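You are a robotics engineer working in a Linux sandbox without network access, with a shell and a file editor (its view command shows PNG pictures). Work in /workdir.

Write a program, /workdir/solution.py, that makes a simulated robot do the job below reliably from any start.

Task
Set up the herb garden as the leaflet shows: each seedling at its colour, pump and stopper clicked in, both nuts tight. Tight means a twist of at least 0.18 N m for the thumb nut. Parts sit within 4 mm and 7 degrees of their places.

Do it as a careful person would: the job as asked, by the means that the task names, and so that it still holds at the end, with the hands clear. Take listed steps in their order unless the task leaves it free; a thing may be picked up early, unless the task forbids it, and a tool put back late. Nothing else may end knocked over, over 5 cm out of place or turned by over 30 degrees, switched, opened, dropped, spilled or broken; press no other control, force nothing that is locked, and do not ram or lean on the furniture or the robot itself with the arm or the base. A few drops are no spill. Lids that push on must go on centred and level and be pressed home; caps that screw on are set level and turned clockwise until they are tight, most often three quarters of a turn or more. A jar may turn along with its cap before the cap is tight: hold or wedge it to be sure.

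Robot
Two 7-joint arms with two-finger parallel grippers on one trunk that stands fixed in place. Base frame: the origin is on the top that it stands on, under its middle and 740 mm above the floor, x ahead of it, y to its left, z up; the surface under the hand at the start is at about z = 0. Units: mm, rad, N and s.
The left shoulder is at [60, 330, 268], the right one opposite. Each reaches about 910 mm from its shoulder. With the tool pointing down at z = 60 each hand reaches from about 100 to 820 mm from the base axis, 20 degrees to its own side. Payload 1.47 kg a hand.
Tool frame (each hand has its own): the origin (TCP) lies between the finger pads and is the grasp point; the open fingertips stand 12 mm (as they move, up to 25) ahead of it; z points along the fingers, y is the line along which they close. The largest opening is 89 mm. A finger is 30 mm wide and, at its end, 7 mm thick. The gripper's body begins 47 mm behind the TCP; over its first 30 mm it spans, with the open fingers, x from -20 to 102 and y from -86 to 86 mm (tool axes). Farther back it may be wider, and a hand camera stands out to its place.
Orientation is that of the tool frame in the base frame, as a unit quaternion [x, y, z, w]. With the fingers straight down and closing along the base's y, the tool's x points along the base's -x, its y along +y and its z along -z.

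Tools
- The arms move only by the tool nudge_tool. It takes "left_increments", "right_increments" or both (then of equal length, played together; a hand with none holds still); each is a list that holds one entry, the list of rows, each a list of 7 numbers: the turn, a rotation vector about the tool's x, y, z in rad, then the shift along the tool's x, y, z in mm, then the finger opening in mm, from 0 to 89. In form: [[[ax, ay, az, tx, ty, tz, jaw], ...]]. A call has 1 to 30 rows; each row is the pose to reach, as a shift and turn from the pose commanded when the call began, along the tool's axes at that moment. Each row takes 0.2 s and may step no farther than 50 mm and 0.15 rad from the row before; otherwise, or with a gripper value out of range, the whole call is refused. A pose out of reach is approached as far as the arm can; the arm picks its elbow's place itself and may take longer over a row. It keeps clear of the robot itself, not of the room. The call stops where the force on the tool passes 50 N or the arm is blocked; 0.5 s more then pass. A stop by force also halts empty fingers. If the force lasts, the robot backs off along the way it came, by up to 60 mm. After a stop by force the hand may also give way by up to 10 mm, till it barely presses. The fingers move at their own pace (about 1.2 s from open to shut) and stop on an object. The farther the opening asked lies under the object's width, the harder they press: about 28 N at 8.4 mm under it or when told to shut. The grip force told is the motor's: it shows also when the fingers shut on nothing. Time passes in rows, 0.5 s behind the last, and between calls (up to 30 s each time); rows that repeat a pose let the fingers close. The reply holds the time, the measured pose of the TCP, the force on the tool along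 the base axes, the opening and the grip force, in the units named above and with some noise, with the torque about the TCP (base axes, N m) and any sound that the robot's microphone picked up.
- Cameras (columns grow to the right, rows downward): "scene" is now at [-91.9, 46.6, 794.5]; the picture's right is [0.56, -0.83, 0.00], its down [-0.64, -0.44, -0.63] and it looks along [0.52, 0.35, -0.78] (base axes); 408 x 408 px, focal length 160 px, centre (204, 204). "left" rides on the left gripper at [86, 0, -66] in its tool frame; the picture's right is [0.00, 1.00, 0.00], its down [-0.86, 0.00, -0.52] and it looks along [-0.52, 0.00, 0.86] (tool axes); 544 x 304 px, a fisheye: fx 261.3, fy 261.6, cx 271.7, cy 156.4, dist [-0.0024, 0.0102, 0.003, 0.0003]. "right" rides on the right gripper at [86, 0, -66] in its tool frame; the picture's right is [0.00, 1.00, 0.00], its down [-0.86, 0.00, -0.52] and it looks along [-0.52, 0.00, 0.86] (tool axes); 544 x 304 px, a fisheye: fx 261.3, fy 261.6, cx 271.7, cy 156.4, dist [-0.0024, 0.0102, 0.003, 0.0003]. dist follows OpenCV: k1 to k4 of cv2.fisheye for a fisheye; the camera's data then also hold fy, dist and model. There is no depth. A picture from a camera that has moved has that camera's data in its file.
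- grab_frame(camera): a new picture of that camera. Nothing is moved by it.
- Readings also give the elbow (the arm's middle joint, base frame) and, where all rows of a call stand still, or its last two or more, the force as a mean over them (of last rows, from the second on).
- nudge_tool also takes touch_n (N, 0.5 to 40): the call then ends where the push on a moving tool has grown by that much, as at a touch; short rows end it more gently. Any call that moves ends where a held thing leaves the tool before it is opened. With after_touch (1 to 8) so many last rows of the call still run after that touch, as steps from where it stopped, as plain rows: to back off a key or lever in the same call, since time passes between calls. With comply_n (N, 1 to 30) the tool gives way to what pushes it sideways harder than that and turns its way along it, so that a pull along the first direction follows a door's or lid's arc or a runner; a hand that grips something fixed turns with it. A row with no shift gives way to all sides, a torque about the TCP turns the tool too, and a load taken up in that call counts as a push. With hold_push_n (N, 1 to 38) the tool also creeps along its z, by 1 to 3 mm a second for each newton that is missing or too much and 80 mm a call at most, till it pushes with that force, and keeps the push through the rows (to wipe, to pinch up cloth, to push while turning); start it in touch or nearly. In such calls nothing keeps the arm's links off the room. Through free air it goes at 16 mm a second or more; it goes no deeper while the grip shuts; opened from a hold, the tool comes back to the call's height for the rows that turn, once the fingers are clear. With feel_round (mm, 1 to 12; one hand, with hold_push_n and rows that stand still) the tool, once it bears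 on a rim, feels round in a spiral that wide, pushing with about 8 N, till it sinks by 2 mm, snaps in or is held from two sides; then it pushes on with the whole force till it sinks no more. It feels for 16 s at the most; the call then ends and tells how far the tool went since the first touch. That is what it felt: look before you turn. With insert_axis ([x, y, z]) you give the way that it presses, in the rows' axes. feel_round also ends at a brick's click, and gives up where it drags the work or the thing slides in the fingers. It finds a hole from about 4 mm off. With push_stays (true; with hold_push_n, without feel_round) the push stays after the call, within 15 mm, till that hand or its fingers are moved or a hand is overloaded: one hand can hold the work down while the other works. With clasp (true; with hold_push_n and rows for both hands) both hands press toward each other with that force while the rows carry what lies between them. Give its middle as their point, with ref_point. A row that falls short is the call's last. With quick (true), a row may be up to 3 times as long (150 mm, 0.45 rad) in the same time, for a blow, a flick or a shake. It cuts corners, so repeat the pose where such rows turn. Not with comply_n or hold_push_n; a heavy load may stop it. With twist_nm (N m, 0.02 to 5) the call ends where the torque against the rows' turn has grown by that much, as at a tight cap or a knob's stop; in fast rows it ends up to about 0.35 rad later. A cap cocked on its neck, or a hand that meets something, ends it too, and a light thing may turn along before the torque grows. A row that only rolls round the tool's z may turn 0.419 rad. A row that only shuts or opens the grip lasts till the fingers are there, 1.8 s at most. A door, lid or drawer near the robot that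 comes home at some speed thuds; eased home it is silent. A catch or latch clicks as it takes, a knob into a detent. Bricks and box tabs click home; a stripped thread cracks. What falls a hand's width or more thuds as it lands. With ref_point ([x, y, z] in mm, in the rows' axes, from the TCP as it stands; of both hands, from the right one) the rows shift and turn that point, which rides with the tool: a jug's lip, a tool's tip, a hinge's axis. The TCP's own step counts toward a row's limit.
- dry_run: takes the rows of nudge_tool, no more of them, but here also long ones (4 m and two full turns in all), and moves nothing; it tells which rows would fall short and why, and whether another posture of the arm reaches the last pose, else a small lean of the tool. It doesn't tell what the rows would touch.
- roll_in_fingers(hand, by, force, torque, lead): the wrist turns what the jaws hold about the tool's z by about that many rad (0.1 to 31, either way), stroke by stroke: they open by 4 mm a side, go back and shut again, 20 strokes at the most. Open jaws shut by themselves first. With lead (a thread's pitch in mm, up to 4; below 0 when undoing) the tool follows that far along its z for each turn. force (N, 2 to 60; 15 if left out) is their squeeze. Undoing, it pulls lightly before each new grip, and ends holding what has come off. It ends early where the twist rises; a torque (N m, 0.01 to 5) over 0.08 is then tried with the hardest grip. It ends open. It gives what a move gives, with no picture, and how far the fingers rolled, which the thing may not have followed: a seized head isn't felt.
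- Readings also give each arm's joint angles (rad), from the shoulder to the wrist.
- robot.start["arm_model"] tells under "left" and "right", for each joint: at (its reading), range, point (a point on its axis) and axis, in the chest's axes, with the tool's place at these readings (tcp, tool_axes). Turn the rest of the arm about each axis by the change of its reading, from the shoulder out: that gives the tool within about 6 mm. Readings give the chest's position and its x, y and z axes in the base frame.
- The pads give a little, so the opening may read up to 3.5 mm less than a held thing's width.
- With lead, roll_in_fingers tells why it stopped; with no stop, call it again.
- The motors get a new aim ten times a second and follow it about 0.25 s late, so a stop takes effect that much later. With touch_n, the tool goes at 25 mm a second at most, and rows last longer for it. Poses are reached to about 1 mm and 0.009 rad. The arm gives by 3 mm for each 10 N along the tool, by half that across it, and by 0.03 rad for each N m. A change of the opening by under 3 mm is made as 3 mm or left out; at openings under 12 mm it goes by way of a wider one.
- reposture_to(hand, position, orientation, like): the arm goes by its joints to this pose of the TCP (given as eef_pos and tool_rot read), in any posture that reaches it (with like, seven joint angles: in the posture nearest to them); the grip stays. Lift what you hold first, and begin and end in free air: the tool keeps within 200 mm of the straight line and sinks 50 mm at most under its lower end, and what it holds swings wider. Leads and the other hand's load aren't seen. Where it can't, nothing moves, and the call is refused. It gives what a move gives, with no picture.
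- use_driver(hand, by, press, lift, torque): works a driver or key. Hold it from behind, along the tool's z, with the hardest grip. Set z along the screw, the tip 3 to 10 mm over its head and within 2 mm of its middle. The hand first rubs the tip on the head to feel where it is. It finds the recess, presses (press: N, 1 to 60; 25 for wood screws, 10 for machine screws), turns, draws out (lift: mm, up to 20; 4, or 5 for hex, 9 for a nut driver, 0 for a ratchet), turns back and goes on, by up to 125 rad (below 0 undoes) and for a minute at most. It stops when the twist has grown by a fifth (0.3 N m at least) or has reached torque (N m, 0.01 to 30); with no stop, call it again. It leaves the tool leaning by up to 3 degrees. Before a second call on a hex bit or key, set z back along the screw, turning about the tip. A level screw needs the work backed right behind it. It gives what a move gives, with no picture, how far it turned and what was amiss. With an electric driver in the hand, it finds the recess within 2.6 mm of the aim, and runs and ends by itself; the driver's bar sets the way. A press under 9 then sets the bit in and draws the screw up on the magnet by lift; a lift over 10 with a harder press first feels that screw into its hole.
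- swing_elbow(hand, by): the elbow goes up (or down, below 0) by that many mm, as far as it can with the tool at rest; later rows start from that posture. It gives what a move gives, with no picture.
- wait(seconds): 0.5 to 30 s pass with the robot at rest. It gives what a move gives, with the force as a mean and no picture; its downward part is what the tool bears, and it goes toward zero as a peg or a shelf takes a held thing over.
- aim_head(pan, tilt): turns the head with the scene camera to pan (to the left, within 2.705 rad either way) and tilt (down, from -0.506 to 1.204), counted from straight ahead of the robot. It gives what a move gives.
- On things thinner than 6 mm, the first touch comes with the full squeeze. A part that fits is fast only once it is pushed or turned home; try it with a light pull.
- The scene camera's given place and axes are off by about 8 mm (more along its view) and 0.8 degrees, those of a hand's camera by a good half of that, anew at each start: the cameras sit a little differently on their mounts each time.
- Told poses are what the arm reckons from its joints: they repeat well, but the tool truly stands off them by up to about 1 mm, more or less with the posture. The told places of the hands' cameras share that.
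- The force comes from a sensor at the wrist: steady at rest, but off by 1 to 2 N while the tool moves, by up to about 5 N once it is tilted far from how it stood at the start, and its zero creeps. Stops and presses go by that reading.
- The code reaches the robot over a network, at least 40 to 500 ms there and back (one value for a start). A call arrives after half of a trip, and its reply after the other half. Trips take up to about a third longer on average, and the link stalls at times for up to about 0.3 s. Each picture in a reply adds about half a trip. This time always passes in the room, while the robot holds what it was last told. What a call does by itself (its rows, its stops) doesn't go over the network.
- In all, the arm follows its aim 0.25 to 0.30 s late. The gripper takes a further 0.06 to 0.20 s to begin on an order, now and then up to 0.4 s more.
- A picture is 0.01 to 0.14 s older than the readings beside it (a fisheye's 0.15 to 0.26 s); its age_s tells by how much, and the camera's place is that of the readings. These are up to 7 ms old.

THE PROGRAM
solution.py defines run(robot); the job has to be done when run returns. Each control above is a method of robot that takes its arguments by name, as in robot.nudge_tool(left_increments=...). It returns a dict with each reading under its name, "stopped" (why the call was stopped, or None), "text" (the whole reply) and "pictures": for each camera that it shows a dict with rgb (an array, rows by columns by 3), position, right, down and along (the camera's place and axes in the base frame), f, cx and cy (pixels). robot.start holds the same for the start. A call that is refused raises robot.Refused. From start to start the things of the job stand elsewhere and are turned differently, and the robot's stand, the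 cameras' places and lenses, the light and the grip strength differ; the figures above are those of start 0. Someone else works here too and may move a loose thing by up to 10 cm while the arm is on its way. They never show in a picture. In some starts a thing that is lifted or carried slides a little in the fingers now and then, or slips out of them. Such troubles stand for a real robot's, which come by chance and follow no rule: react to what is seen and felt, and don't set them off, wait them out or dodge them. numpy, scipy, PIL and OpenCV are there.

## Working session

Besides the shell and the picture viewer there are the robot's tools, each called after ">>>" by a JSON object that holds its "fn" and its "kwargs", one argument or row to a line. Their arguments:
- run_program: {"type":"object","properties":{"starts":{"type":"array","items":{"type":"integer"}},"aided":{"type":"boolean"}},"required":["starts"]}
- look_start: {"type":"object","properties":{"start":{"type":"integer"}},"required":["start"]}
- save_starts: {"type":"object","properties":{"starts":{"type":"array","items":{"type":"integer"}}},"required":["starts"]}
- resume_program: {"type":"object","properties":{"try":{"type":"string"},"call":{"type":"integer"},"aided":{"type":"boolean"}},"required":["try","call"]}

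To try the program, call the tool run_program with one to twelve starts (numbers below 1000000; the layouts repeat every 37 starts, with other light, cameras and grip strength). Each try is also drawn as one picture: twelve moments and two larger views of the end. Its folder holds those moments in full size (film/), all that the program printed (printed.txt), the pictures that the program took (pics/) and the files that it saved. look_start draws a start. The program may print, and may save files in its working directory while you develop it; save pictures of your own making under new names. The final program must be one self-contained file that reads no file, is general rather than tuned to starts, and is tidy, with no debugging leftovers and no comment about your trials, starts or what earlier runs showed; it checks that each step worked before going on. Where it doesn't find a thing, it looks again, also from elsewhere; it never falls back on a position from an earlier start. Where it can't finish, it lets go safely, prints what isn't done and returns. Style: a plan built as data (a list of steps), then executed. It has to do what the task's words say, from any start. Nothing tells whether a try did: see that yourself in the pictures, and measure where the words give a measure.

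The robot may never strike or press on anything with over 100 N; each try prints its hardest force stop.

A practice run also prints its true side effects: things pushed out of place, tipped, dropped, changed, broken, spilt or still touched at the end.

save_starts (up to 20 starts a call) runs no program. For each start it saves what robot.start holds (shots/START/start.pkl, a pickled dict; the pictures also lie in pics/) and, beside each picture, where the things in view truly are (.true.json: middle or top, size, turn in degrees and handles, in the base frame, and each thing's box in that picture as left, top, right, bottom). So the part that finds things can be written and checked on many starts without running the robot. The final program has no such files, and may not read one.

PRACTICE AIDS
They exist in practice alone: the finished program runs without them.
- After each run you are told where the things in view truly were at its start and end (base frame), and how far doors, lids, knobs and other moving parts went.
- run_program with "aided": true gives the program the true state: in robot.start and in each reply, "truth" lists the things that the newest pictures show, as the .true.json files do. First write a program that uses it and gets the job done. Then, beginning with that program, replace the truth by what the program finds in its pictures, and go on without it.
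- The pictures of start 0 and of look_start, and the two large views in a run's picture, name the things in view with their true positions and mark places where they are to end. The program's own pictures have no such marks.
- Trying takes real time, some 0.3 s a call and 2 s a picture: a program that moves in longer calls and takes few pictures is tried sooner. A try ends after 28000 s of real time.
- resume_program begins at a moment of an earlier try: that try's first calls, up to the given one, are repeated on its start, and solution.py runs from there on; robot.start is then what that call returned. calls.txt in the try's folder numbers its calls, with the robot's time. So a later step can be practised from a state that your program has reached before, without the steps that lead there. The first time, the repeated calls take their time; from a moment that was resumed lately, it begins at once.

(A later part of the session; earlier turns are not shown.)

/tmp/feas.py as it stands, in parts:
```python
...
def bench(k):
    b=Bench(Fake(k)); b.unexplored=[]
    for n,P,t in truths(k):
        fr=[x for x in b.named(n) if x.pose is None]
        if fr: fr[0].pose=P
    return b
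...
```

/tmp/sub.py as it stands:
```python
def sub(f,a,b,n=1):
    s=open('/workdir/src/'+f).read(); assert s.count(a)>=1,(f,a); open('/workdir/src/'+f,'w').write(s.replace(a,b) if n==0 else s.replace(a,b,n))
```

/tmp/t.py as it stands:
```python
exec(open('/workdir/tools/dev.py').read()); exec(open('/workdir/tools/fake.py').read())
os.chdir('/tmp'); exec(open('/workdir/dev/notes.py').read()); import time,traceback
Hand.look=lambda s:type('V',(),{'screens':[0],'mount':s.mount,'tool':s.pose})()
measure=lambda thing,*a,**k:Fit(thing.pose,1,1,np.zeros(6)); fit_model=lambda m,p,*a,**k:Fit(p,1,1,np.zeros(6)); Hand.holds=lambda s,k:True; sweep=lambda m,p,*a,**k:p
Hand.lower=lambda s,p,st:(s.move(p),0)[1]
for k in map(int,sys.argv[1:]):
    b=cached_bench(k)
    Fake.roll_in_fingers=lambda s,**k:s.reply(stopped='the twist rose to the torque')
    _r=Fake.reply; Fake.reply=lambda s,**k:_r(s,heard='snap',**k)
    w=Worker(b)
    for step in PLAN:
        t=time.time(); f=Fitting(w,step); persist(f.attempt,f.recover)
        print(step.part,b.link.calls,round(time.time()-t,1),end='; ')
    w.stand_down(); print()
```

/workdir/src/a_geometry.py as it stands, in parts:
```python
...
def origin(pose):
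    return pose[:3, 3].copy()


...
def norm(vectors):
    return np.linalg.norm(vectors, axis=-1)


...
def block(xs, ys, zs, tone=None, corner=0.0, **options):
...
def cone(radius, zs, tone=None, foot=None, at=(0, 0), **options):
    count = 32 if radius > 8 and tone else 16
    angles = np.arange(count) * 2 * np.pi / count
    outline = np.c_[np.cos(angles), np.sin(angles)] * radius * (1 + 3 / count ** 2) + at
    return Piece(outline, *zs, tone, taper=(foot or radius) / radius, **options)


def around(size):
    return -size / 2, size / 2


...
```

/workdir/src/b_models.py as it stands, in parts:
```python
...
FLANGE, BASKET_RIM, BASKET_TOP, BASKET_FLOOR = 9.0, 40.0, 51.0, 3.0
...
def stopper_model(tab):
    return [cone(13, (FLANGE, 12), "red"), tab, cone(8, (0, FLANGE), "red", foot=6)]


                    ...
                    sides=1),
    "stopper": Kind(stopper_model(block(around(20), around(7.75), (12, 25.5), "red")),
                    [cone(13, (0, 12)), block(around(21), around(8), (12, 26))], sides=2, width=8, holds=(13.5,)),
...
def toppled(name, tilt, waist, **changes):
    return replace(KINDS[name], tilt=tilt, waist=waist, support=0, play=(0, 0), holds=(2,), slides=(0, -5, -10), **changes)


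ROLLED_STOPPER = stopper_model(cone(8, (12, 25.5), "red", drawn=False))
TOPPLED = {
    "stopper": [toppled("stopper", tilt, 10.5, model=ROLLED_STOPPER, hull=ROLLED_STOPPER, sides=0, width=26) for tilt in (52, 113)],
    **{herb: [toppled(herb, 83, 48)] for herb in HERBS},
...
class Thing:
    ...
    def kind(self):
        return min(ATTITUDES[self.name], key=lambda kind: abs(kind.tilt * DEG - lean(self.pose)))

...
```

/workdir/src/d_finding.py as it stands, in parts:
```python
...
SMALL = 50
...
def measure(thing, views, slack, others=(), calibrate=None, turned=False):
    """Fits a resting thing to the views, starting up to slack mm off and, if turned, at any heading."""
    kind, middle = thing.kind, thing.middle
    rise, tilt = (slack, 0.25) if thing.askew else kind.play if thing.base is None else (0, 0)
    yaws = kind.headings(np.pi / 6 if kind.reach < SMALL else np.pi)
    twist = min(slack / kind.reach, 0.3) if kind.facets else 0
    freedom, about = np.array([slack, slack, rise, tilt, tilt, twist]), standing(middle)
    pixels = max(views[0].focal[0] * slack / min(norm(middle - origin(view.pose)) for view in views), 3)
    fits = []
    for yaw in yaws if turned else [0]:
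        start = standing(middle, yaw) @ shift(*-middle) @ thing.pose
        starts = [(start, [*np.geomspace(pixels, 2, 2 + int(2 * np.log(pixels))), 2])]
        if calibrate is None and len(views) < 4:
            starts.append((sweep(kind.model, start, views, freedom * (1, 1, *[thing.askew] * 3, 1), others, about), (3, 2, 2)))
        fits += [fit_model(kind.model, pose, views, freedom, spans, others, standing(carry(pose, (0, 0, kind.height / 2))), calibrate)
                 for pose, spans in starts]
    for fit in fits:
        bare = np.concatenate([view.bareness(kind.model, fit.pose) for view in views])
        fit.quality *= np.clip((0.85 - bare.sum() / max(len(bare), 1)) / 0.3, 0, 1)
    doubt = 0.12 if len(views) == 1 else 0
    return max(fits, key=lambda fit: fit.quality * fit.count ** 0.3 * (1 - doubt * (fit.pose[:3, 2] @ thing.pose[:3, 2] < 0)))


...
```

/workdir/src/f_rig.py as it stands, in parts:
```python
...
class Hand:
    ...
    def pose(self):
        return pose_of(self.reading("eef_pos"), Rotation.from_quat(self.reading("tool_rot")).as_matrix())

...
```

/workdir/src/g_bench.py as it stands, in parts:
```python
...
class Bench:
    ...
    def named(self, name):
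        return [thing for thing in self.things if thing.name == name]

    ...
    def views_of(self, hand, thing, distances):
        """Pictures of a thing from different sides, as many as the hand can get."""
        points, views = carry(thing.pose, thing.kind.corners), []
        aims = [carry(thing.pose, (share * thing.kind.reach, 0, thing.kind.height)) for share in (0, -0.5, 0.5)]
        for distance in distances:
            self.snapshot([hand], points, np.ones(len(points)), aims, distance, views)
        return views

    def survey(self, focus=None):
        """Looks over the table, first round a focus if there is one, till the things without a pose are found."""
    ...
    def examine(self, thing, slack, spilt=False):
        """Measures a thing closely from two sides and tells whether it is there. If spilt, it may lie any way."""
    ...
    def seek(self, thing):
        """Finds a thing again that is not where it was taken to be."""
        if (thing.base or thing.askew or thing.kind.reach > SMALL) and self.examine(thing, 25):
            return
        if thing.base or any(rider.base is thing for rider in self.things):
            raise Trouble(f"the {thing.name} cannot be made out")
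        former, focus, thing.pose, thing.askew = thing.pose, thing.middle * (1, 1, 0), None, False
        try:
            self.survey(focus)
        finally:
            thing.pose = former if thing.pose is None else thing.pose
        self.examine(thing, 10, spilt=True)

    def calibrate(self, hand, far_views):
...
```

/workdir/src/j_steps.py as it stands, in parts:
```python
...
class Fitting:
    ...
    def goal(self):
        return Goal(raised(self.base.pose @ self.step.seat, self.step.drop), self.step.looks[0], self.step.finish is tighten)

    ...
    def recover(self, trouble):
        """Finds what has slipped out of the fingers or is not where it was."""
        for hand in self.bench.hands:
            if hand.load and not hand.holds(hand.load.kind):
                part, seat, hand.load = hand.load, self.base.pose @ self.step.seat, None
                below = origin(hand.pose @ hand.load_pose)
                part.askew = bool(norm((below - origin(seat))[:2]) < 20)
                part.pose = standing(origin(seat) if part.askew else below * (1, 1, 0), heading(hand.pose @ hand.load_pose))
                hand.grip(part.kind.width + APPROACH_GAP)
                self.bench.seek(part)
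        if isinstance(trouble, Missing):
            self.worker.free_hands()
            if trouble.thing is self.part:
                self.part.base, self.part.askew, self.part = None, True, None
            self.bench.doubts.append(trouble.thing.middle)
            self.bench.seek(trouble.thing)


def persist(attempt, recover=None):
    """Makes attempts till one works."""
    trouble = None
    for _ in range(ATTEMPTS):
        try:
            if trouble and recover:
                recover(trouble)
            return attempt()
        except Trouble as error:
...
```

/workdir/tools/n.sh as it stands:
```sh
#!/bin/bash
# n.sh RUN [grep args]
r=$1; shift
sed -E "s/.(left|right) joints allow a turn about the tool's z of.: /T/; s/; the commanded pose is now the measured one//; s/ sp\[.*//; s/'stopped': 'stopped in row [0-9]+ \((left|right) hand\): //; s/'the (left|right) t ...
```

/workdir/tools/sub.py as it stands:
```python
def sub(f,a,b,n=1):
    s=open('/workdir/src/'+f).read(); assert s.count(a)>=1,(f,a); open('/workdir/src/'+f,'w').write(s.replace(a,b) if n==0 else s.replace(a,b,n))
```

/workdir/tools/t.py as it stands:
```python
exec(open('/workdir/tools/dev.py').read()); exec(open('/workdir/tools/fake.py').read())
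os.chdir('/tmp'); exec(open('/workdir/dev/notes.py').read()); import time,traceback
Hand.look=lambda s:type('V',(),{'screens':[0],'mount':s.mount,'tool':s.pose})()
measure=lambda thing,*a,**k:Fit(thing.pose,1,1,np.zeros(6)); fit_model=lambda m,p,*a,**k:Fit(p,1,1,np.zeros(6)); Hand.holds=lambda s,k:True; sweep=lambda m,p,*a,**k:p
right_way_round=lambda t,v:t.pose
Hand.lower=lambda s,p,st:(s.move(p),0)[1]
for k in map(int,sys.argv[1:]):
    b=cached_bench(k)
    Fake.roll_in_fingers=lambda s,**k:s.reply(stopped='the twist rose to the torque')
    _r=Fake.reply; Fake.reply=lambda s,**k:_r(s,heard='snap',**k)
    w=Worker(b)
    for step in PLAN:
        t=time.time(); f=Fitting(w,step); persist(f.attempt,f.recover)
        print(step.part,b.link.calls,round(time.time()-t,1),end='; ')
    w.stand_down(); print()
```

```bash
cd /workdir; cp -r src old_caches/src_v2; python3 - <<'E'
exec(open('tools/sub.py').read())
sub('b_models.py','''    return [cone(13, (FLANGE, 12), "red"), tab, cone(8, (0, FLANGE), "red", foot=6)]''','''    return [cone(13, (10, 12.2), "red"), tab, cone(9.6, (0, 10), "red", foot=7.3)]''')
sub('b_models.py','block(around(20), around(7.75), (12, 25.5), "red")','block(around(22), around(7.7), (12.2, 24.8), "red")')
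sub('b_models.py','''ROLLED_STOPPER = stopper_model(cone(8, (12, 25.5), "red", drawn=False))
''','''LYING_TABS = {60: cone(8, (12.2, 24.8), "red", drawn=False), 124.5: block(around(7.7), around(22.5), (12.2, 24.8), "red")}
''')
sub('b_models.py','''    "stopper": [toppled("stopper", tilt, 10.5, model=ROLLED_STOPPER, hull=ROLLED_STOPPER, sides=0, width=26) for tilt in (52, 113)],''',
'''    "stopper": [toppled("stopper", tilt, 11, model=stopper_model(tab), hull=stopper_model(tab), sides=1, width=26)
                for tilt, tab in LYING_TABS.items()],''')
sub('d_finding.py','''    rise, tilt = (slack, 0.25) if thing.askew else kind.play if thing.base is None else (0, 0)
''','''    askew = thing.askew and len(views) > 1
    rise, tilt = (slack, 0.25) if askew else kind.play if thing.base is None else (0, 0)
''')
sub('d_finding.py','*[thing.askew] * 3','*[askew] * 3')
sub('d_finding.py','''    doubt = 0.12 if len(views) == 1 else 0
    return max(fits, key=lambda fit: fit.quality * fit.count ** 0.3 * (1 - doubt * (fit.pose[:3, 2] @ thing.pose[:3, 2] < 0)))''',
'''    doubt = 0.15 if len(views) == 1 else 0
    return max(fits, key=lambda fit: fit.quality * fit.count ** 0.3 * (1 - doubt * (fit.pose[:3, 2] @ thing.pose[:3, 2] < 0.8)))''')
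E
grep -n "sides\|\.turns" src/*.py | grep -v "^src/a_\|^src/c_"; grep -h DROP runs/*/notes.txt | grep stopper
```

```text
src/b_models.py:34:    """A white block of which only the top's outline is reliable, as its sides lie in shade."""
src/b_models.py:73:    """Its sides mirror the table, so only its ends are gone by."""
src/b_models.py:106:    sides counts the turns about z that look alike; 0 stands for round. It is looked for on a support, with
src/b_models.py:114:    sides: int = 0
src/b_models.py:129:        self.turns = np.array([spin(z=2 * np.pi * k / (self.sides or 24)) for k in range(self.sides or 24)])
src/b_models.py:134:        self.facets = 1 if self.tilt % 180 else self.sides
src/b_models.py:143:                 sides=2, support=12, play=(10, 0.15), width=46, holds=(2.5, 6, 9), slides=(0, -25, 25), rolls=(0, -0.12, 0.12)),
src/b_models.py:146:                 sides=1, support=12, play=(10, 0.1), width=FIN_THICK, across=FIN_Y, holds=(14,),
src/b_models.py:148:    "tank": Kind(tank_model(), tank_hull(), sides=1),
src/b_models.py:150:                    block(around(126), around(388), (0, 153), "green")], [block(around(140), around(410), (0, 160))], sides=2),
src/b_models.py:152:                    sides=1),
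src/b_models.py:154:                    [cone(13, (0, 12)), block(around(21), around(8), (12, 26))], sides=2, width=8, holds=(13.5,)),
src/b_models.py:166:                 count=2, sides=4, support=6, width=POST_WIDE, holds=(158, 168)),
src/b_models.py:176:    "stopper": [toppled("stopper", tilt, 11, model=stopper_model(tab), hull=stopper_model(tab), sides=1, width=26)
src/f_rig.py:127:        """Feels round for the opening under the load. Tells whether the load sank or is held from two sides."""
src/g_bench.py:139:        """Pictures of a thing from different sides, as many as the hand can get."""
src/g_bench.py:194:        """Measures a thing closely from two sides and tells whether it is there. If spilt, it may lie any way."""
src/h_grasps.py:89:    return strain(bench, hand, pose @ kind.turns[:, None] @ held, kind.width + APPROACH_GAP, headroom(kind), [thing])
src/h_grasps.py:95:    costs = strain(bench, hand, goal.pose @ kind.turns[:, None] @ held, kind.width + RELEASE_GAP, goal.rise, [thing])
src/h_grasps.py:108:            likeness = np.einsum("tgab,ab->tg", (thing.pose @ kind.turns[:, None] @ held)[..., :3, :3], hand.pose[:3, :3])
src/h_grasps.py:111:            found.append(Grasp(total[turn, grip], hand, thing, kind.turns[turn], held[grip]))
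src/i_job.py:145:        return hand.load.kind.turns[np.argmin(costs)] if np.isfinite(costs.min()) else None
  71   118 DROP stopper 140 62 [214.88 261.25   0.  ] [223.0, 263.0, 13.0] 3.0 0
```

```bash
cd /workdir; python3 - <<'E'
exec(open('tools/sub.py').read())
sub('b_models.py','hull=stopper_model(tab), sides=1, width=26)','hull=stopper_model(tab), width=26)')
sub('g_bench.py','''        """Measures a thing closely from two sides and tells whether it is there. If spilt, it may lie any way."""
        hand = min(self.hands, key=lambda hand: norm(thing.middle - hand.arm.base))
        views = self.views_of(hand, thing, (320, 280) if thing.kind.reach > SMALL else (220, 220))
''','''        """Measures a thing closely from several sides and tells whether it is there. If spilt, it may lie any way."""
        hand = min(self.hands, key=lambda hand: norm(thing.middle - hand.arm.base))
        views = self.views_of(hand, thing, (320, 280, 400) if thing.kind.reach > SMALL else (220, 220, 340))
''')
sub('g_bench.py','''        former, focus, thing.pose, thing.askew = thing.pose, thing.middle * (1, 1, 0), None, False
        try:
            self.survey(focus)
        finally:
            thing.pose = former if thing.pose is None else thing.pose
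        self.examine(thing, 10, spilt=True)
''','''        former, focus = thing.pose, thing.middle * (1, 1, 0)
        for _ in range(3):
            thing.pose, thing.askew = None, False
            try:
                self.survey(focus)
            finally:
                thing.pose = former if thing.pose is None else thing.pose
            if self.examine(thing, 10, spilt=True):
                return
            self.doubts.append(thing.middle)
''')
sub('j_steps.py','''            self.bench.seek(trouble.thing)
''','''            self.bench.seek(trouble.thing)
        if self.step.finish and self.part is None:
            self.keep_threaded()

    def keep_threaded(self):
        """Counts a nut that sits on the stud as placed, since lifting it would take the post along."""
        for nut in self.bench.named(self.step.part):
            x, y, z = origin(nut.pose) - origin(self.goal.pose)
            if nut.askew and nut.kind.tilt == 0 and np.hypot(x, y) < 4 and z < 5:
                self.part, self.finished, nut.base, nut.askew, nut.pose = nut, False, self.base, False, self.goal.pose
''')
E
python3 tools/t.py 3 7 | tail -3; python3 tools/build.py dev/notes.py dev/quick.py dev/record.py
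```

```text
pump 66 51.9; deck 92 1.2; stopper 111 0.4; basket 135 4.0; basket 156 3.0; basket 176 2.1; basket 196 1.4; basil 214 2.0; thyme 233 1.7; mint 252 1.6; sage 279 1.9; post 298 0.9; post 318 0.6; lamp 348 3.4; nut 385 1.8; nut 415 1.9; 
pump 63 54.2; deck 96 1.4; stopper 119 0.5; basket 145 3.6; basket 169 2.9; basket 192 2.2; basket 216 1.9; basil 243 1.5; thyme 268 1.8; mint 286 1.7; sage 312 1.9; post 330 0.7; post 349 0.6; lamp 376 3.7; nut 411 1.5; nut 436 1.6; 
```

>>> {"fn": "run_program", "kwargs": {
  "starts": [0,2,10,16,17,19],
  "aided": true
}}

```text
start 0: the program ran to its end; ended at 1765 s after 702 calls; force stops 0; side effects: none; picture: runs/026_start0/film.png
truly, at the start (base frame, mm): herb garden tank middle [161.0, 575.0, 35.0], turned 91.0 degrees; planting deck middle [344.0, 875.0, 26.0], turned 2.0 degrees; net basket middle [349.0, 465.0, 26.0], turned -6.0 degrees; basil seedling middle [352.0, 145.0, 47.0], turned -90.0 degrees; net basket middle [124.0, 225.0, 26.0], turned -143.0 degrees; thyme seedling middle [213.0, 67.0, 43.0], turned -91.0 degrees; net basket middle [631.0, 183.0, 26.0], turned 172.0 degrees; mint seedling middle [489.0, 77.0, 43.0], turned -167.0 degrees; net basket middle [377.0, 267.0, 26.0], turned -20.0 degrees; sage seedling middle [406.0, 14.0, 43.0], turned 127.0 degrees; lamp post middle [206.0, 983.0, 115.0], turned -55.0 degrees; lamp post middle [258.0, 1020.0, 115.0], turned -55.0 degrees; grow lamp middle [424.0, 597.0, 22.0], turned -92.0 degrees; water pump middle [248.0, 273.0, 17.0], turned -116.0 degrees; thumb nut middle [404.0, 367.0, 10.0], turned 96.0 degrees; thumb nut middle [459.0, 290.0, 10.0], turned -168.0 degrees
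truly, at the end (base frame, mm): herb garden tank middle [165.0, 573.0, 35.0], turned 92.0 degrees; planting deck middle [165.0, 574.0, 72.0], turned 92.0 degrees; net basket middle [165.0, 533.0, 52.0], turned -5.0 degrees; basil seedling middle [166.0, 476.0, 72.0], turned -2.0 degrees; net basket middle [162.0, 591.0, 52.0], turned -54.0 degrees; thyme seedling middle [165.0, 534.0, 72.0], turned 63.0 degrees; net basket middle [161.0, 650.0, 52.0], turned -9.0 degrees; mint seedling middle [162.0, 591.0, 72.0], turned 178.0 degrees; net basket middle [166.0, 476.0, 52.0], turned 85.0 degrees; sage seedling middle [161.0, 651.0, 72.0], turned -129.0 degrees; lamp post middle [161.0, 736.0, 115.0], turned 90.0 degrees; lamp post middle [170.0, 409.0, 115.0], turned 91.0 degrees; grow lamp middle [165.0, 572.0, 204.0], turned -88.0 degrees; thumb nut middle [170.0, 410.0, 220.0], turned -102.0 degrees; thumb nut middle [161.0, 736.0, 219.0], turned 48.0 degrees; filler stopper middle [162.0, 696.0, 70.0], turned -88.0 degrees
Trying again: the stopper is not where it was
Trying again: the stopper needs another grasp
Trying again: the nut is not where it was

start 2: the program ran to its end; ended at 1477 s after 644 calls; force stops 0; side effects: none; picture: runs/026_start2/film.png
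truly, at the start (base frame, mm): herb garden tank middle [297.0, 259.0, 35.0], turned -97.0 degrees; planting deck middle [386.0, 560.0, 26.0], turned -7.0 degrees; net basket middle [235.0, -62.0, 26.0], turned -10.0 degrees; basil seedling middle [360.0, -155.0, 47.0], turned -91.0 degrees; net basket middle [134.0, -43.0, 26.0], turned 179.0 degrees; thyme seedling middle [252.0, -153.0, 47.0], turned -91.0 degrees; net basket middle [333.0, -259.0, 26.0], turned -3.0 degrees; mint seedling middle [498.0, -197.0, 43.0], turned -147.0 degrees; net basket middle [544.0, -100.0, 26.0], turned -3.0 degrees; sage seedling middle [306.0, -154.0, 47.0], turned -91.0 degrees; lamp post middle [149.0, 682.0, 115.0], turned -61.0 degrees; lamp post middle [205.0, 713.0, 115.0], turned -61.0 degrees; grow lamp middle [452.0, 280.0, 22.0], turned 99.0 degrees; water pump middle [254.0, 22.0, 23.0], turned -58.0 degrees; thumb nut middle [401.0, 36.0, 10.0], turned -113.0 degrees; thumb nut middle [557.0, -20.0, 10.0], turned 93.0 degrees
truly, at the end (base frame, mm): herb garden tank middle [295.0, 262.0, 35.0], turned -97.0 degrees; planting deck middle [296.0, 261.0, 72.0], turned -97.0 degrees; net basket middle [310.0, 358.0, 52.0], turned -153.0 degrees; basil seedling middle [311.0, 357.0, 72.0], turned 158.0 degrees; net basket middle [296.0, 242.0, 52.0], turned -128.0 degrees; thyme seedling middle [303.0, 300.0, 72.0], turned -68.0 degrees; net basket middle [289.0, 184.0, 52.0], turned 32.0 degrees; mint seedling middle [296.0, 242.0, 72.0], turned 132.0 degrees; net basket middle [303.0, 300.0, 52.0], turned -53.0 degrees; sage seedling middle [289.0, 184.0, 72.0], turned -67.0 degrees; lamp post middle [315.0, 425.0, 115.0], turned -8.0 degrees; lamp post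 middle [277.0, 99.0, 115.0], turned -99.0 degrees; grow lamp middle [296.0, 260.0, 204.0], turned 83.0 degrees; thumb nut middle [277.0, 99.0, 219.0], turned 105.0 degrees; thumb nut middle [315.0, 425.0, 219.0], turned 5.0 degrees; filler stopper middle [282.0, 140.0, 70.0], turned 83.0 degrees

start 10: the program ran to its end; ended at 1457 s after 600 calls; force stops 0; side effects: none; picture: runs/026_start10/film.png
truly, at the start (base frame, mm): herb garden tank middle [276.0, 268.0, 35.0], turned 85.0 degrees; planting deck middle [340.0, 557.0, 26.0], turned -2.0 degrees; net basket middle [101.0, 56.0, 26.0], turned -57.0 degrees; basil seedling middle [309.0, -268.0, 43.0], turned -173.0 degrees; net basket middle [600.0, -49.0, 26.0], turned 93.0 degrees; thyme seedling middle [114.0, -79.0, 43.0], turned 97.0 degrees; net basket middle [383.0, -32.0, 26.0], turned -31.0 degrees; mint seedling middle [398.0, -227.0, 43.0], turned -88.0 degrees; net basket middle [563.0, 36.0, 26.0], turned 132.0 degrees; sage seedling middle [128.0, -135.0, 43.0], turned 76.0 degrees; lamp post middle [200.0, 672.0, 115.0], turned -58.0 degrees; lamp post middle [255.0, 706.0, 115.0], turned -58.0 degrees; grow lamp middle [416.0, 279.0, 22.0], turned 84.0 degrees; water pump middle [228.0, 10.0, 23.0], turned -60.0 degrees; thumb nut middle [431.0, 54.0, 10.0], turned -1.0 degrees; thumb nut middle [469.0, -168.0, 10.0], turned -75.0 degrees
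truly, at the end (base frame, mm): herb garden tank middle [280.0, 270.0, 35.0], turned 85.0 degrees; planting deck middle [279.0, 270.0, 72.0], turned 86.0 degrees; net basket middle [283.0, 345.0, 52.0], turned 67.0 degrees; basil seedling middle [270.0, 173.0, 72.0], turned -150.0 degrees; net basket middle [279.0, 288.0, 52.0], turned 67.0 degrees; thyme seedling middle [275.0, 230.0, 72.0], turned 49.0 degrees; net basket middle [274.0, 230.0, 52.0], turned -65.0 degrees; mint seedling middle [279.0, 287.0, 72.0], turned -76.0 degrees; net basket middle [270.0, 173.0, 52.0], turned -34.0 degrees; sage seedling middle [283.0, 346.0, 72.0], turned 73.0 degrees; lamp post middle [266.0, 107.0, 115.0], turned -96.0 degrees; lamp post middle [293.0, 434.0, 115.0], turned -96.0 degrees; grow lamp middle [280.0, 269.0, 204.0], turned -95.0 degrees; thumb nut middle [293.0, 434.0, 219.0], turned -85.0 degrees; thumb nut middle [267.0, 107.0, 219.0], turned -70.0 degrees; filler stopper middle [289.0, 391.0, 70.0], turned -94.0 degrees
Trying again: the deck does not go in
Trying again: the deck does not go in
Trying again: the basket is not where it was

start 16: the program ran to its end; ended at 811 s after 208 calls; force stops 0; side effects: none; picture: runs/026_start16/film.png
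truly, at the start (base frame, mm): herb garden tank middle [186.0, 540.0, 35.0], turned 166.0 degrees; planting deck middle [395.0, 753.0, 25.0], turned 1.0 degrees; net basket middle [531.0, 43.0, 26.0], turned -93.0 degrees; basil seedling middle [381.0, 41.0, 47.0], turned -88.0 degrees; net basket middle [132.0, 239.0, 26.0], turned 146.0 degrees; thyme seedling middle [144.0, 29.0, 43.0], turned -38.0 degrees; net basket middle [273.0, 299.0, 26.0], turned 69.0 degrees; mint seedling middle [435.0, 43.0, 47.0], turned -88.0 degrees; net basket middle [362.0, 383.0, 26.0], turned -67.0 degrees; sage seedling middle [327.0, 40.0, 47.0], turned -88.0 degrees; lamp post middle [265.0, 916.0, 115.0], turned -112.0 degrees; lamp post middle [324.0, 892.0, 115.0], turned -112.0 degrees; grow lamp middle [447.0, 486.0, 22.0], turned -87.0 degrees; water pump middle [179.0, 316.0, 17.0], turned 71.0 degrees; thumb nut middle [340.0, 319.0, 10.0], turned -59.0 degrees; thumb nut middle [467.0, 193.0, 10.0], turned -104.0 degrees
truly, at the end (base frame, mm): herb garden tank middle [186.0, 540.0, 35.0], turned 166.0 degrees; planting deck middle [395.0, 753.0, 25.0], turned 1.0 degrees; net basket middle [531.0, 43.0, 26.0], turned -93.0 degrees; basil seedling middle [381.0, 41.0, 47.0], turned -88.0 degrees; net basket middle [132.0, 239.0, 26.0], turned 146.0 degrees; thyme seedling middle [144.0, 29.0, 43.0], turned -38.0 degrees; net basket middle [273.0, 299.0, 26.0], turned 69.0 degrees; mint seedling middle [435.0, 43.0, 47.0], turned -88.0 degrees; net basket middle [362.0, 383.0, 26.0], turned -67.0 degrees; sage seedling middle [327.0, 40.0, 47.0], turned -88.0 degrees; grow lamp middle [447.0, 486.0, 22.0], turned -87.0 degrees; water pump middle [179.0,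 316.0, 17.0], turned 71.0 degrees; thumb nut middle [340.0, 319.0, 10.0], turned -59.0 degrees; thumb nut middle [467.0, 193.0, 10.0], turned -104.0 degrees; filler stopper middle [376.0, 215.0, 13.0], turned 175.0 degrees
Trying again: the left hand fell short of [183. 327.  94.]
Trying again: the left hand fell short of [183. 327.  94.]
Trying again: the left hand fell short of [183. 327.  94.]
Trying again: the left hand fell short of [183. 327.  94.]
Trying again: the left hand fell short of [183. 327.  94.]
Trying again: the left hand fell short of [183. 327.  94.]
Trying again: the left hand fell short of [183. 327.  94.]
Trying again: the left hand fell short of [183. 327.  94.]
Trying again: the left hand fell short of [183. 327.  94.]
Trying again: the left hand fell short of [183. 327.  94.]
Trying again: the left hand fell short of [183. 327.  94.]
Trying again: the left hand fell short of [183. 327.  94.]
Stopped, as the left hand fell short of [183. 327.  94.]. Not done: pump, deck, stopper, basket, basket, basket, basket, basil, thyme, mint, sage, post, post, lamp, nut, nut.

start 17: the program ran to its end; ended at 1626 s after 645 calls; force stops 0; side effects: none; picture: runs/026_start17/film.png
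truly, at the start (base frame, mm): herb garden tank middle [247.0, 517.0, 35.0], turned -92.0 degrees; planting deck middle [105.0, 702.0, 12.0], turned 89.0 degrees; net basket middle [38.0, 457.0, 26.0], turned 123.0 degrees; basil seedling middle [311.0, 162.0, 43.0], turned 102.0 degrees; net basket middle [562.0, 228.0, 26.0], turned 48.0 degrees; thyme seedling middle [288.0, -23.0, 43.0], turned -167.0 degrees; net basket middle [511.0, 143.0, 26.0], turned -38.0 degrees; mint seedling middle [385.0, 156.0, 43.0], turned 151.0 degrees; net basket middle [461.0, 237.0, 26.0], turned -38.0 degrees; sage seedling middle [248.0, 95.0, 47.0], turned -90.0 degrees; lamp post middle [168.0, 935.0, 115.0], turned -77.0 degrees; lamp post middle [230.0, 950.0, 115.0], turned -77.0 degrees; grow lamp middle [372.0, 486.0, 22.0], turned -89.0 degrees; water pump middle [177.0, 239.0, 17.0], turned -6.0 degrees; thumb nut middle [326.0, 226.0, 10.0], turned -90.0 degrees; thumb nut middle [477.0, 306.0, 10.0], turned -98.0 degrees
truly, at the end (base frame, mm): herb garden tank middle [244.0, 520.0, 35.0], turned -92.0 degrees; planting deck middle [245.0, 520.0, 72.0], turned -92.0 degrees; lamp post middle [239.0, 356.0, 115.0], turned -3.0 degrees; grow lamp middle [244.0, 519.0, 204.0], turned -92.0 degrees; thumb nut middle [238.0, 356.0, 220.0], turned -20.0 degrees; thumb nut middle [249.0, 683.0, 220.0], turned 52.0 degrees
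Trying again: reposture_to was refused: it found no way there; nothing moved
Trying again: the basket is not where it was

start 19: the program ran to its end; ended at 1660 s after 694 calls; force stops 0; side effects: none; picture: runs/026_start19/film.png
truly, at the start (base frame, mm): herb garden tank middle [316.0, 169.0, 35.0], turned -84.0 degrees; planting deck middle [391.0, 441.0, 26.0], turned 4.0 degrees; net basket middle [129.0, 149.0, 26.0], turned -21.0 degrees; basil seedling middle [276.0, -207.0, 43.0], turned -6.0 degrees; net basket middle [164.0, -154.0, 26.0], turned 143.0 degrees; thyme seedling middle [52.0, -103.0, 43.0], turned 152.0 degrees; net basket middle [569.0, -256.0, 26.0], turned -19.0 degrees; mint seedling middle [408.0, -224.0, 43.0], turned -27.0 degrees; net basket middle [554.0, -181.0, 26.0], turned 75.0 degrees; sage seedling middle [204.0, -260.0, 43.0], turned 177.0 degrees; lamp post middle [305.0, 587.0, 115.0], turned -119.0 degrees; lamp post middle [361.0, 556.0, 115.0], turned -119.0 degrees; grow lamp middle [449.0, 151.0, 22.0], turned -91.0 degrees; water pump middle [176.0, -30.0, 17.0], turned -168.0 degrees; thumb nut middle [336.0, -111.0, 10.0], turned -74.0 degrees; thumb nut middle [417.0, -108.0, 10.0], turned -88.0 degrees
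truly, at the end (base frame, mm): herb garden tank middle [314.0, 172.0, 35.0], turned -84.0 degrees; planting deck middle [314.0, 172.0, 72.0], turned -84.0 degrees; basil seedling middle [306.0, 270.0, 72.0], turned 60.0 degrees; thyme seedling middle [311.0, 212.0, 72.0], turned 159.0 degrees; mint seedling middle [317.0, 154.0, 72.0], turned -95.0 degrees; sage seedling middle [324.0, 96.0, 72.0], turned -146.0 degrees; lamp post middle [332.0, 9.0, 115.0], turned 5.0 degrees; lamp post middle [297.0, 335.0, 115.0], turned 5.0 degrees; grow lamp middle [316.0, 171.0, 204.0], turned 96.0 degrees; thumb nut middle [332.0, 9.0, 219.0], turned 134.0 degrees; thumb nut middle [297.0, 335.0, 219.0], turned -171.0 degrees
Trying again: the pump is not where it was
Trying again: reposture_to was refused: it found no way there; nothing moved
```

```bash
cd /workdir; tools/n.sh 026_start16 | head -40; for k in 0 10 17 19; do echo == $k; tools/n.sh 026_start$k -B4 -A3 TROUBLE; done
```

```text
 102   230 STEP pump
 102   230 pick pump left c8.2 pitch 130 at [186.5 336.2 16.8]
 115   284 locate pump q0.87 n108 [0.0 0.1 0.5][0.9 0.0 0.0] at [186.2 335.8 16.8] T[0.2 2.0 0.2]t90
 115   284 locate basket q0.95 n143 [-0.3 -0.3 0.0] at [272.8 298.6 0.0] T[0.2 0.4 0.5]t0
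 115   284 locate basket q0.90 n108 [-0.2 -0.4 0.0] at [131.5 238.2 0.0] T[0.5 0.8 0.5]t0
 116   288 TROUBLE the left hand fell short of [183. 327.  94.]
 116   288 pick pump left c8.8 pitch 130 at [186.2 335.8 16.8]
 123   330 locate pump q0.85 n85 [-0.9 0.0 -0.0] at [186.3 335.8 16.8] T[0.6 1.8 0.2]t90
 123   330 locate basket q0.99 n34 [-0.5 -0.2 0.0] at [272.4 298.4 0.0] T[0.6 0.6 0.5]t0
 123   330 locate basket q0.84 n80 [0.2 0.4 0.0] at [131.8 238.6 0.0] T[0.2 0.4 0.5]t0
 124   335 TROUBLE the left hand fell short of [183. 327.  94.]
 124   335 pick pump left c11.1 pitch 130 at [186.3 335.8 16.8]
 131   377 locate pump q0.87 n109 [0.0 0.3 -0.1][1.0 0.0 0.0] at [186.1 336.0 16.8] T[0.4 1.8 0.2]t90
 131   377 locate basket q0.95 n145 [0.3 0.4 0.0] at [272.7 298.9 0.0] T[0.3 0.1 0.5]t0
 131   377 locate basket q0.89 n109 [-0.3 -0.2 0.0] at [131.4 238.4 0.0] T[0.6 0.6 0.5]t0
 132   381 TROUBLE the left hand fell short of [183. 327.  94.]
 132   381 pick pump left c11.8 pitch 130 at [186.1 336.0 16.8]
 139   423 locate pump q0.84 n85 [0.0 -0.2 -0.3][-1.0 0.0 -0.0] at [186.3 336.2 16.8] T[0.5 1.4 0.2]t90
 139   423 locate basket q0.98 n36 [-0.3 -0.3 0.0] at [272.4 298.5 0.0] T[0.6 0.5 0.5]t0
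 139   423 locate basket q0.84 n82 [0.2 0.4 0.0] at [131.7 238.8 0.0] T[0.3 0.2 0.5]t0
 140   428 TROUBLE the left hand fell short of [183. 327.  94.]
 140   428 pick pump left c14.2 pitch 130 at [186.3 336.2 16.8]
 147   470 locate pump q0.87 n109 [0.0 0.2 -0.0][0.8 0.0 0.0] at [186.2 336.3 16.8] T[0.3 1.5 0.2]t90
 147   470 locate basket q0.96 n145 [0.1 0.6 0.0] at [272.5 299.2 0.0] T[0.5 -0.2 0.5]t0
 147   470 locate basket q0.90 n109 [-0.1 -0.1 0.0] at [131.6 238.7 0.0] T[0.4 0.3 0.5]t0
 148   474 TROUBLE the left hand fell short of [183. 327.  94.]
 148   474 pick pump left c14.8 pitch 130 at [186.2 336.3 16.8]
 155   516 locate pump q0.84 n85 [0.0 -0.2 0.1][-0.7 0.0 -0.0] at [186.3 336.1 16.8] T[0.5 1.6 0.2]t90
 155   516 locate basket q0.99 n34 [-0.1 -0.7 0.0] at [272.4 298.4 0.0] T[0.6 0.6 0.5]t0
 155   516 locate basket q0.87 n82 [0.1 -0.1 0.0] at [131.7 238.6 0.0] T[0.3 0.4 0.5]t0
 156   522 TROUBLE the left hand fell short of [183. 327.  94.]
 156   522 pick pump left c17.2 pitch 130 at [186.3 336.1 16.8]
 163   564 locate pump q0.88 n107 [0.0 0.2 0.3][0.8 0.0 0.0] at [186.0 335.9 16.8] T[0.5 1.9 0.2]t90
 163   564 locate basket q0.95 n143 [0.1 0.3 0.0] at [272.5 298.7 0.0] T[0.5 0.3 0.5]t0
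 163   564 locate basket q0.92 n109 [-0.2 -0.2 0.0] at [131.5 238.5 0.0] T[0.5 0.5 0.5]t0
 164   568 TROUBLE the left hand fell short of [183. 327.  94.]
 164   568 pick pump left c17.8 pitch 130 at [186.0 335.9 16.8]
 171   610 locate pump q0.85 n84 [0.0 -0.1 -0.3][-0.5 0.0 -0.0] at [186.2 336.1 16.8] T[0.4 1.6 0.2]t90
 171   610 locate basket q0.98 n36 [-0.1 -0.1 0.0] at [272.4 298.6 0.0] T[0.6 0.4 0.5]t0
 171   610 locate basket q0.84 n80 [0.4 0.3 0.0] at [131.9 238.8 0.0] T[0.1 0.2 0.5]t0
== 0
 165   331 pick stopper left c2.7 pitch 20 at [264.0 368.7 0.0]
 169   336 locate stopper q0.75 n56 [-0.5 -0.2 0.0][0.0 0.0 4.4] at [264.1 369.3 0.0] T[-0.1 -0.3 0.0]t0
 171   341 locate stopper q0.84 n79 [0.4 0.1 0.0][0.0 0.0 0.8] at [264.0 368.9 0.0] T[-0.0 0.1 0.0]t0
 174   346 gripped left p[266.0 372.7 42.0] F[0.3 0.6 0.4] M[-0.06 0.05 0.00] w0.0 g22.6 off[0.1 -0.6 -0.1] 
 176   350 TROUBLE the stopper is not where it was
 206   398 locate stopper q0.87 n118 [-0.0 0.5 0.0][0.0 0.0 -2.5] at [187.8 327.3 0.0]
 206   398 pick stopper left c7.1 pitch 40 at [187.8 327.3 0.0]
 210   410 locate stopper q0.90 n39 [0.2 -0.1 0.0][0.0 0.0 -5.0] at [188.0 327.4 0.0] T[-0.0 -0.4 0.0]t0
 210   410 locate basket q0.60 n82 [0.3 0.2 0.0] at [124.8 225.1 0.0] T[-0.8 -0.1 0.5]t0
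 210   410 TROUBLE the stopper needs another grasp
 210   410 pick basket left c2.6 pitch 30 at [124.8 225.1 0.0]
 216   428 locate basket q0.82 n86 [-0.3 0.1 0.0] at [124.4 225.2 0.0] T[-0.4 -0.2 0.5]t0
 216   428 locate stopper q0.88 n49 [-0.6 -0.1 0.0][0.0 0.0 12.1] at [187.7 326.8 0.0]
--
 673  1520 rolled left p[168.8 410.6 245.5] F[-0.2 0.2 -0.4] M[-0.02 -0.02 -0.01] w42.1 g0.0 off {'fingers rolled': 7.156, 'strokes': 7}
 674  1583 rolled left p[168.1 410.3 245.3] F[-0.1 0.4 -0.5] M[-0.05 -0.01 -0.01] w41.7 g0.0 off {'fingers rolled': 7.156, 'strokes': 7}
 675  1647 rolled left p[168.8 410.2 244.6] F[-0.2 0.4 -0.5] M[-0.04 -0.02 -0.02] w42.1 g0.1 off {'fingers rolled': 7.33, 'strokes': 7}
 676  1711 rolled left p[168.2 410.3 244.3] F[-0.3 0.4 -0.5] M[-0.04 -0.05 -0.02] w40.6 g0.0 off {'fingers rolled': 7.33, 'strokes': 7}
 677  1713 TROUBLE the nut is not where it was
 687  1726 locate nut q0.75 n224 [1.7 -0.2 -6.0][-0.1 1.2 -0.0] at [169.0 410.2 210.0] T[0.1 -0.1 0.5]t0
 687  1726 pick nut left c6.6 pitch 0 at [171.2 409.7 216.0]
 691  1731 locate nut q0.75 n87 [-0.4 0.3 0.0] at [171.5 410.1 216.0] T[-2.5 -0.1 -5.5]t0
== 10
  44    78 locate deck q0.77 n483 [-0.0 0.2 0.0][0.1 -0.0 0.1] at [339.8 556.5 13.7] T[0.2 0.4 0.3]t0
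  47    84 gripped left p[335.7 598.7 56.6] F[0.1 0.0 0.4] M[-0.02 0.06 -0.03] w12.0 g27.4 off[-0.8 0.3 0.5] 
  53    95 load deck q0.23 n538 [-0.5 1.4 -0.3][-0.0 -0.6 0.0] T[0.9 0.7 -10.3]t6
  53    95 load deck q0.26 n545 [2.3 0.5 -7.7][-0.0 -4.9 0.0] T[0.9 0.7 -10.3]t6
  59   106 TROUBLE the deck does not go in
  61   107 load deck q0.21 n537 [-0.2 0.8 -0.1][0.0 0.1 -0.0] T[0.5 -0.7 -8.7]t4
  61   107 load deck q0.37 n545 [2.5 0.6 -5.7][-0.0 -3.7 0.0] T[0.5 -0.7 -8.7]t4
  67   118 TROUBLE the deck does not go in
  71   124 load deck q0.22 n536 [0.4 0.8 0.3][0.0 0.6 -0.0] T[1.4 -1.0 -7.0]t2
  71   124 load deck q0.66 n524 [1.1 -0.1 -8.6][0.0 1.1 -0.0] T[1.4 -1.0 -7.0]t2
  73   130 lowered left p[357.7 746.4 49.9] F[-0.4 0.2 1.1] M[0.02 -0.18 0.01] w12.0 g27.9 off[0.4 0.1 -4.6] 
--
 221   412 STEP basket
 221   412 pick basket left c1.3 pitch 10 at [100.9 55.6 0.0]
 236   440 locate basket q0.90 n88 [0.2 0.7 0.0] at [101.2 56.3 0.0] T[-0.2 -0.3 0.5]t0
 238   445 locate basket q0.00 n126 [-3.3 2.7 0.0] at [97.9 59.1 0.0] T[33.1 -78.1 0.5]t0
 238   445 TROUBLE the basket is not where it was
 262   486 locate basket q0.91 n251 [-0.3 -1.1 0.0] at [132.1 -19.0 0.0] T[-1.1 -0.0 0.5]t0
 262   486 pick basket left c1.0 pitch 10 at [132.1 -19.0 0.0]
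 276   514 locate basket q0.91 n106 [0.4 0.2 0.0] at [132.5 -18.8 0.0] T[-1.5 -0.2 0.5]t0
== 17
 107   261 locate pump q0.70 n138 [0.0 4.7 0.2][0.5 0.0 0.0] at [167.4 35.9 16.8] T[1.0 -3.0 0.2]t90
 107   261 locate sage q0.66 n130 [0.1 5.6 2.4] at [247.3 100.6 5.5] T[0.7 -3.6 -1.5]t0
 109   265 locate pump q0.65 n175 [0.0 -1.6 -0.5][-1.9 0.0 -0.0] at [166.7 34.4 16.8] T[1.2 -2.0 0.2]t90
 112   274 gripped right p[148.9 54.3 29.8] F[0.3 -0.4 -0.2] M[0.03 0.04 0.00] w33.5 g24.7 off[0.4 0.8 -0.3] 
 119   288 TROUBLE reposture_to was refused: it found no way there; nothing moved
 123   295 load pump q0.46 n107 [0.6 0.9 -0.7][0.0 0.2 -0.0] T[-0.2 0.1 -2.7]t0
 123   295 load pump q0.53 n109 [1.8 0.7 3.6][-0.0 -0.5 0.0] T[-0.2 0.1 -2.7]t0
 127   305 lowered right p[160.2 45.1 29.3] F[0.3 -0.4 -0.5] M[0.06 0.09 -0.05] w33.5 g24.6 off[-0.4 -0.2 -0.4] 
--
 323   681 STEP basket
 323   681 pick basket left c2.6 pitch 30 at [38.6 457.5 0.0]
 328   688 locate basket q0.92 n84 [-0.4 -1.1 0.0] at [38.1 456.4 0.0] T[-0.1 0.6 0.5]t0
 330   693 locate basket q0.05 n97 [-2.1 -3.9 0.0] at [36.0 452.5 0.0] T[-49.0 -12.5 0.5]t0
 330   693 TROUBLE the basket is not where it was
 347   726 locate basket q0.91 n196 [-0.2 -0.5 0.0] at [-13.5 439.7 0.0] T[0.5 0.3 0.5]t0
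 347   726 pick basket left c3.2 pitch 30 at [-13.5 439.7 0.0]
 351   733 locate basket q0.97 n92 [1.0 -0.5 0.0] at [-12.5 439.1 0.0] T[-0.5 0.9 0.5]t0
== 19
 125   274 locate stopper q0.77 n33 [-0.3 -0.8 0.0][0.0 0.0 6.1] at [250.2 -113.9 0.0]
 125   274 locate basket q0.88 n97 [-0.2 0.3 0.0] at [163.8 -152.9 0.0] T[0.2 -1.1 0.5]t0
 127   279 locate pump q0.86 n135 [-0.1 -0.0 0.0] at [237.3 -47.3 0.0] T[0.7 -0.7 0.0]t0
 130   286 gripped left p[238.5 -49.1 44.5] F[-0.1 0.5 0.5] M[-0.08 -0.03 0.00] w23.7 g0.1 off[0.1 0.2 0.2] 
 132   290 TROUBLE the pump is not where it was
 147   312 locate pump q0.86 n260 [-0.3 0.0 0.0] at [215.0 13.5 0.0] T[0.0 -0.5 0.0]t0
 147   312 pick pump right c0.8 pitch 10 at [215.0 13.5 0.0]
 157   334 locate pump q0.85 n98 [0.5 -0.4 0.0] at [215.5 13.2 0.0] T[-0.5 -0.2 0.0]t0
--
 357   700 pick basket left c1.3 pitch 20 at [569.3 -256.1 0.0]
 370   725 locate basket q0.85 n108 [0.0 0.7 0.0] at [569.3 -255.4 0.0] T[-0.3 -0.6 0.5]t0
 372   729 locate basket q0.84 n158 [0.5 -0.3 0.0] at [569.8 -255.7 0.0] T[-0.8 -0.3 0.5]t0
 375   736 gripped left p[569.3 -251.6 69.3] F[-0.2 -0.3 2.8] M[0.05 0.01 -0.02] w46.7 g18.0 off[0.5 0.1 1.0] 
 378   740 TROUBLE reposture_to was refused: it found no way there; nothing moved
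 382   746 load basket q0.68 n149 [0.1 -0.0 -0.1][-0.0 -0.4 -0.0] T[0.1 -0.4 0.1]t1
 382   746 load basket q0.59 n155 [2.8 0.3 -3.4][0.0 0.6 0.0] T[0.1 -0.4 0.1]t1
 382   746 locate deck q0.61 n296 [1.0 -0.6 0.0][0.0 0.0 0.1] at [315.2 170.5 60.0] T[-0.2 0.5 0.0]t0
```

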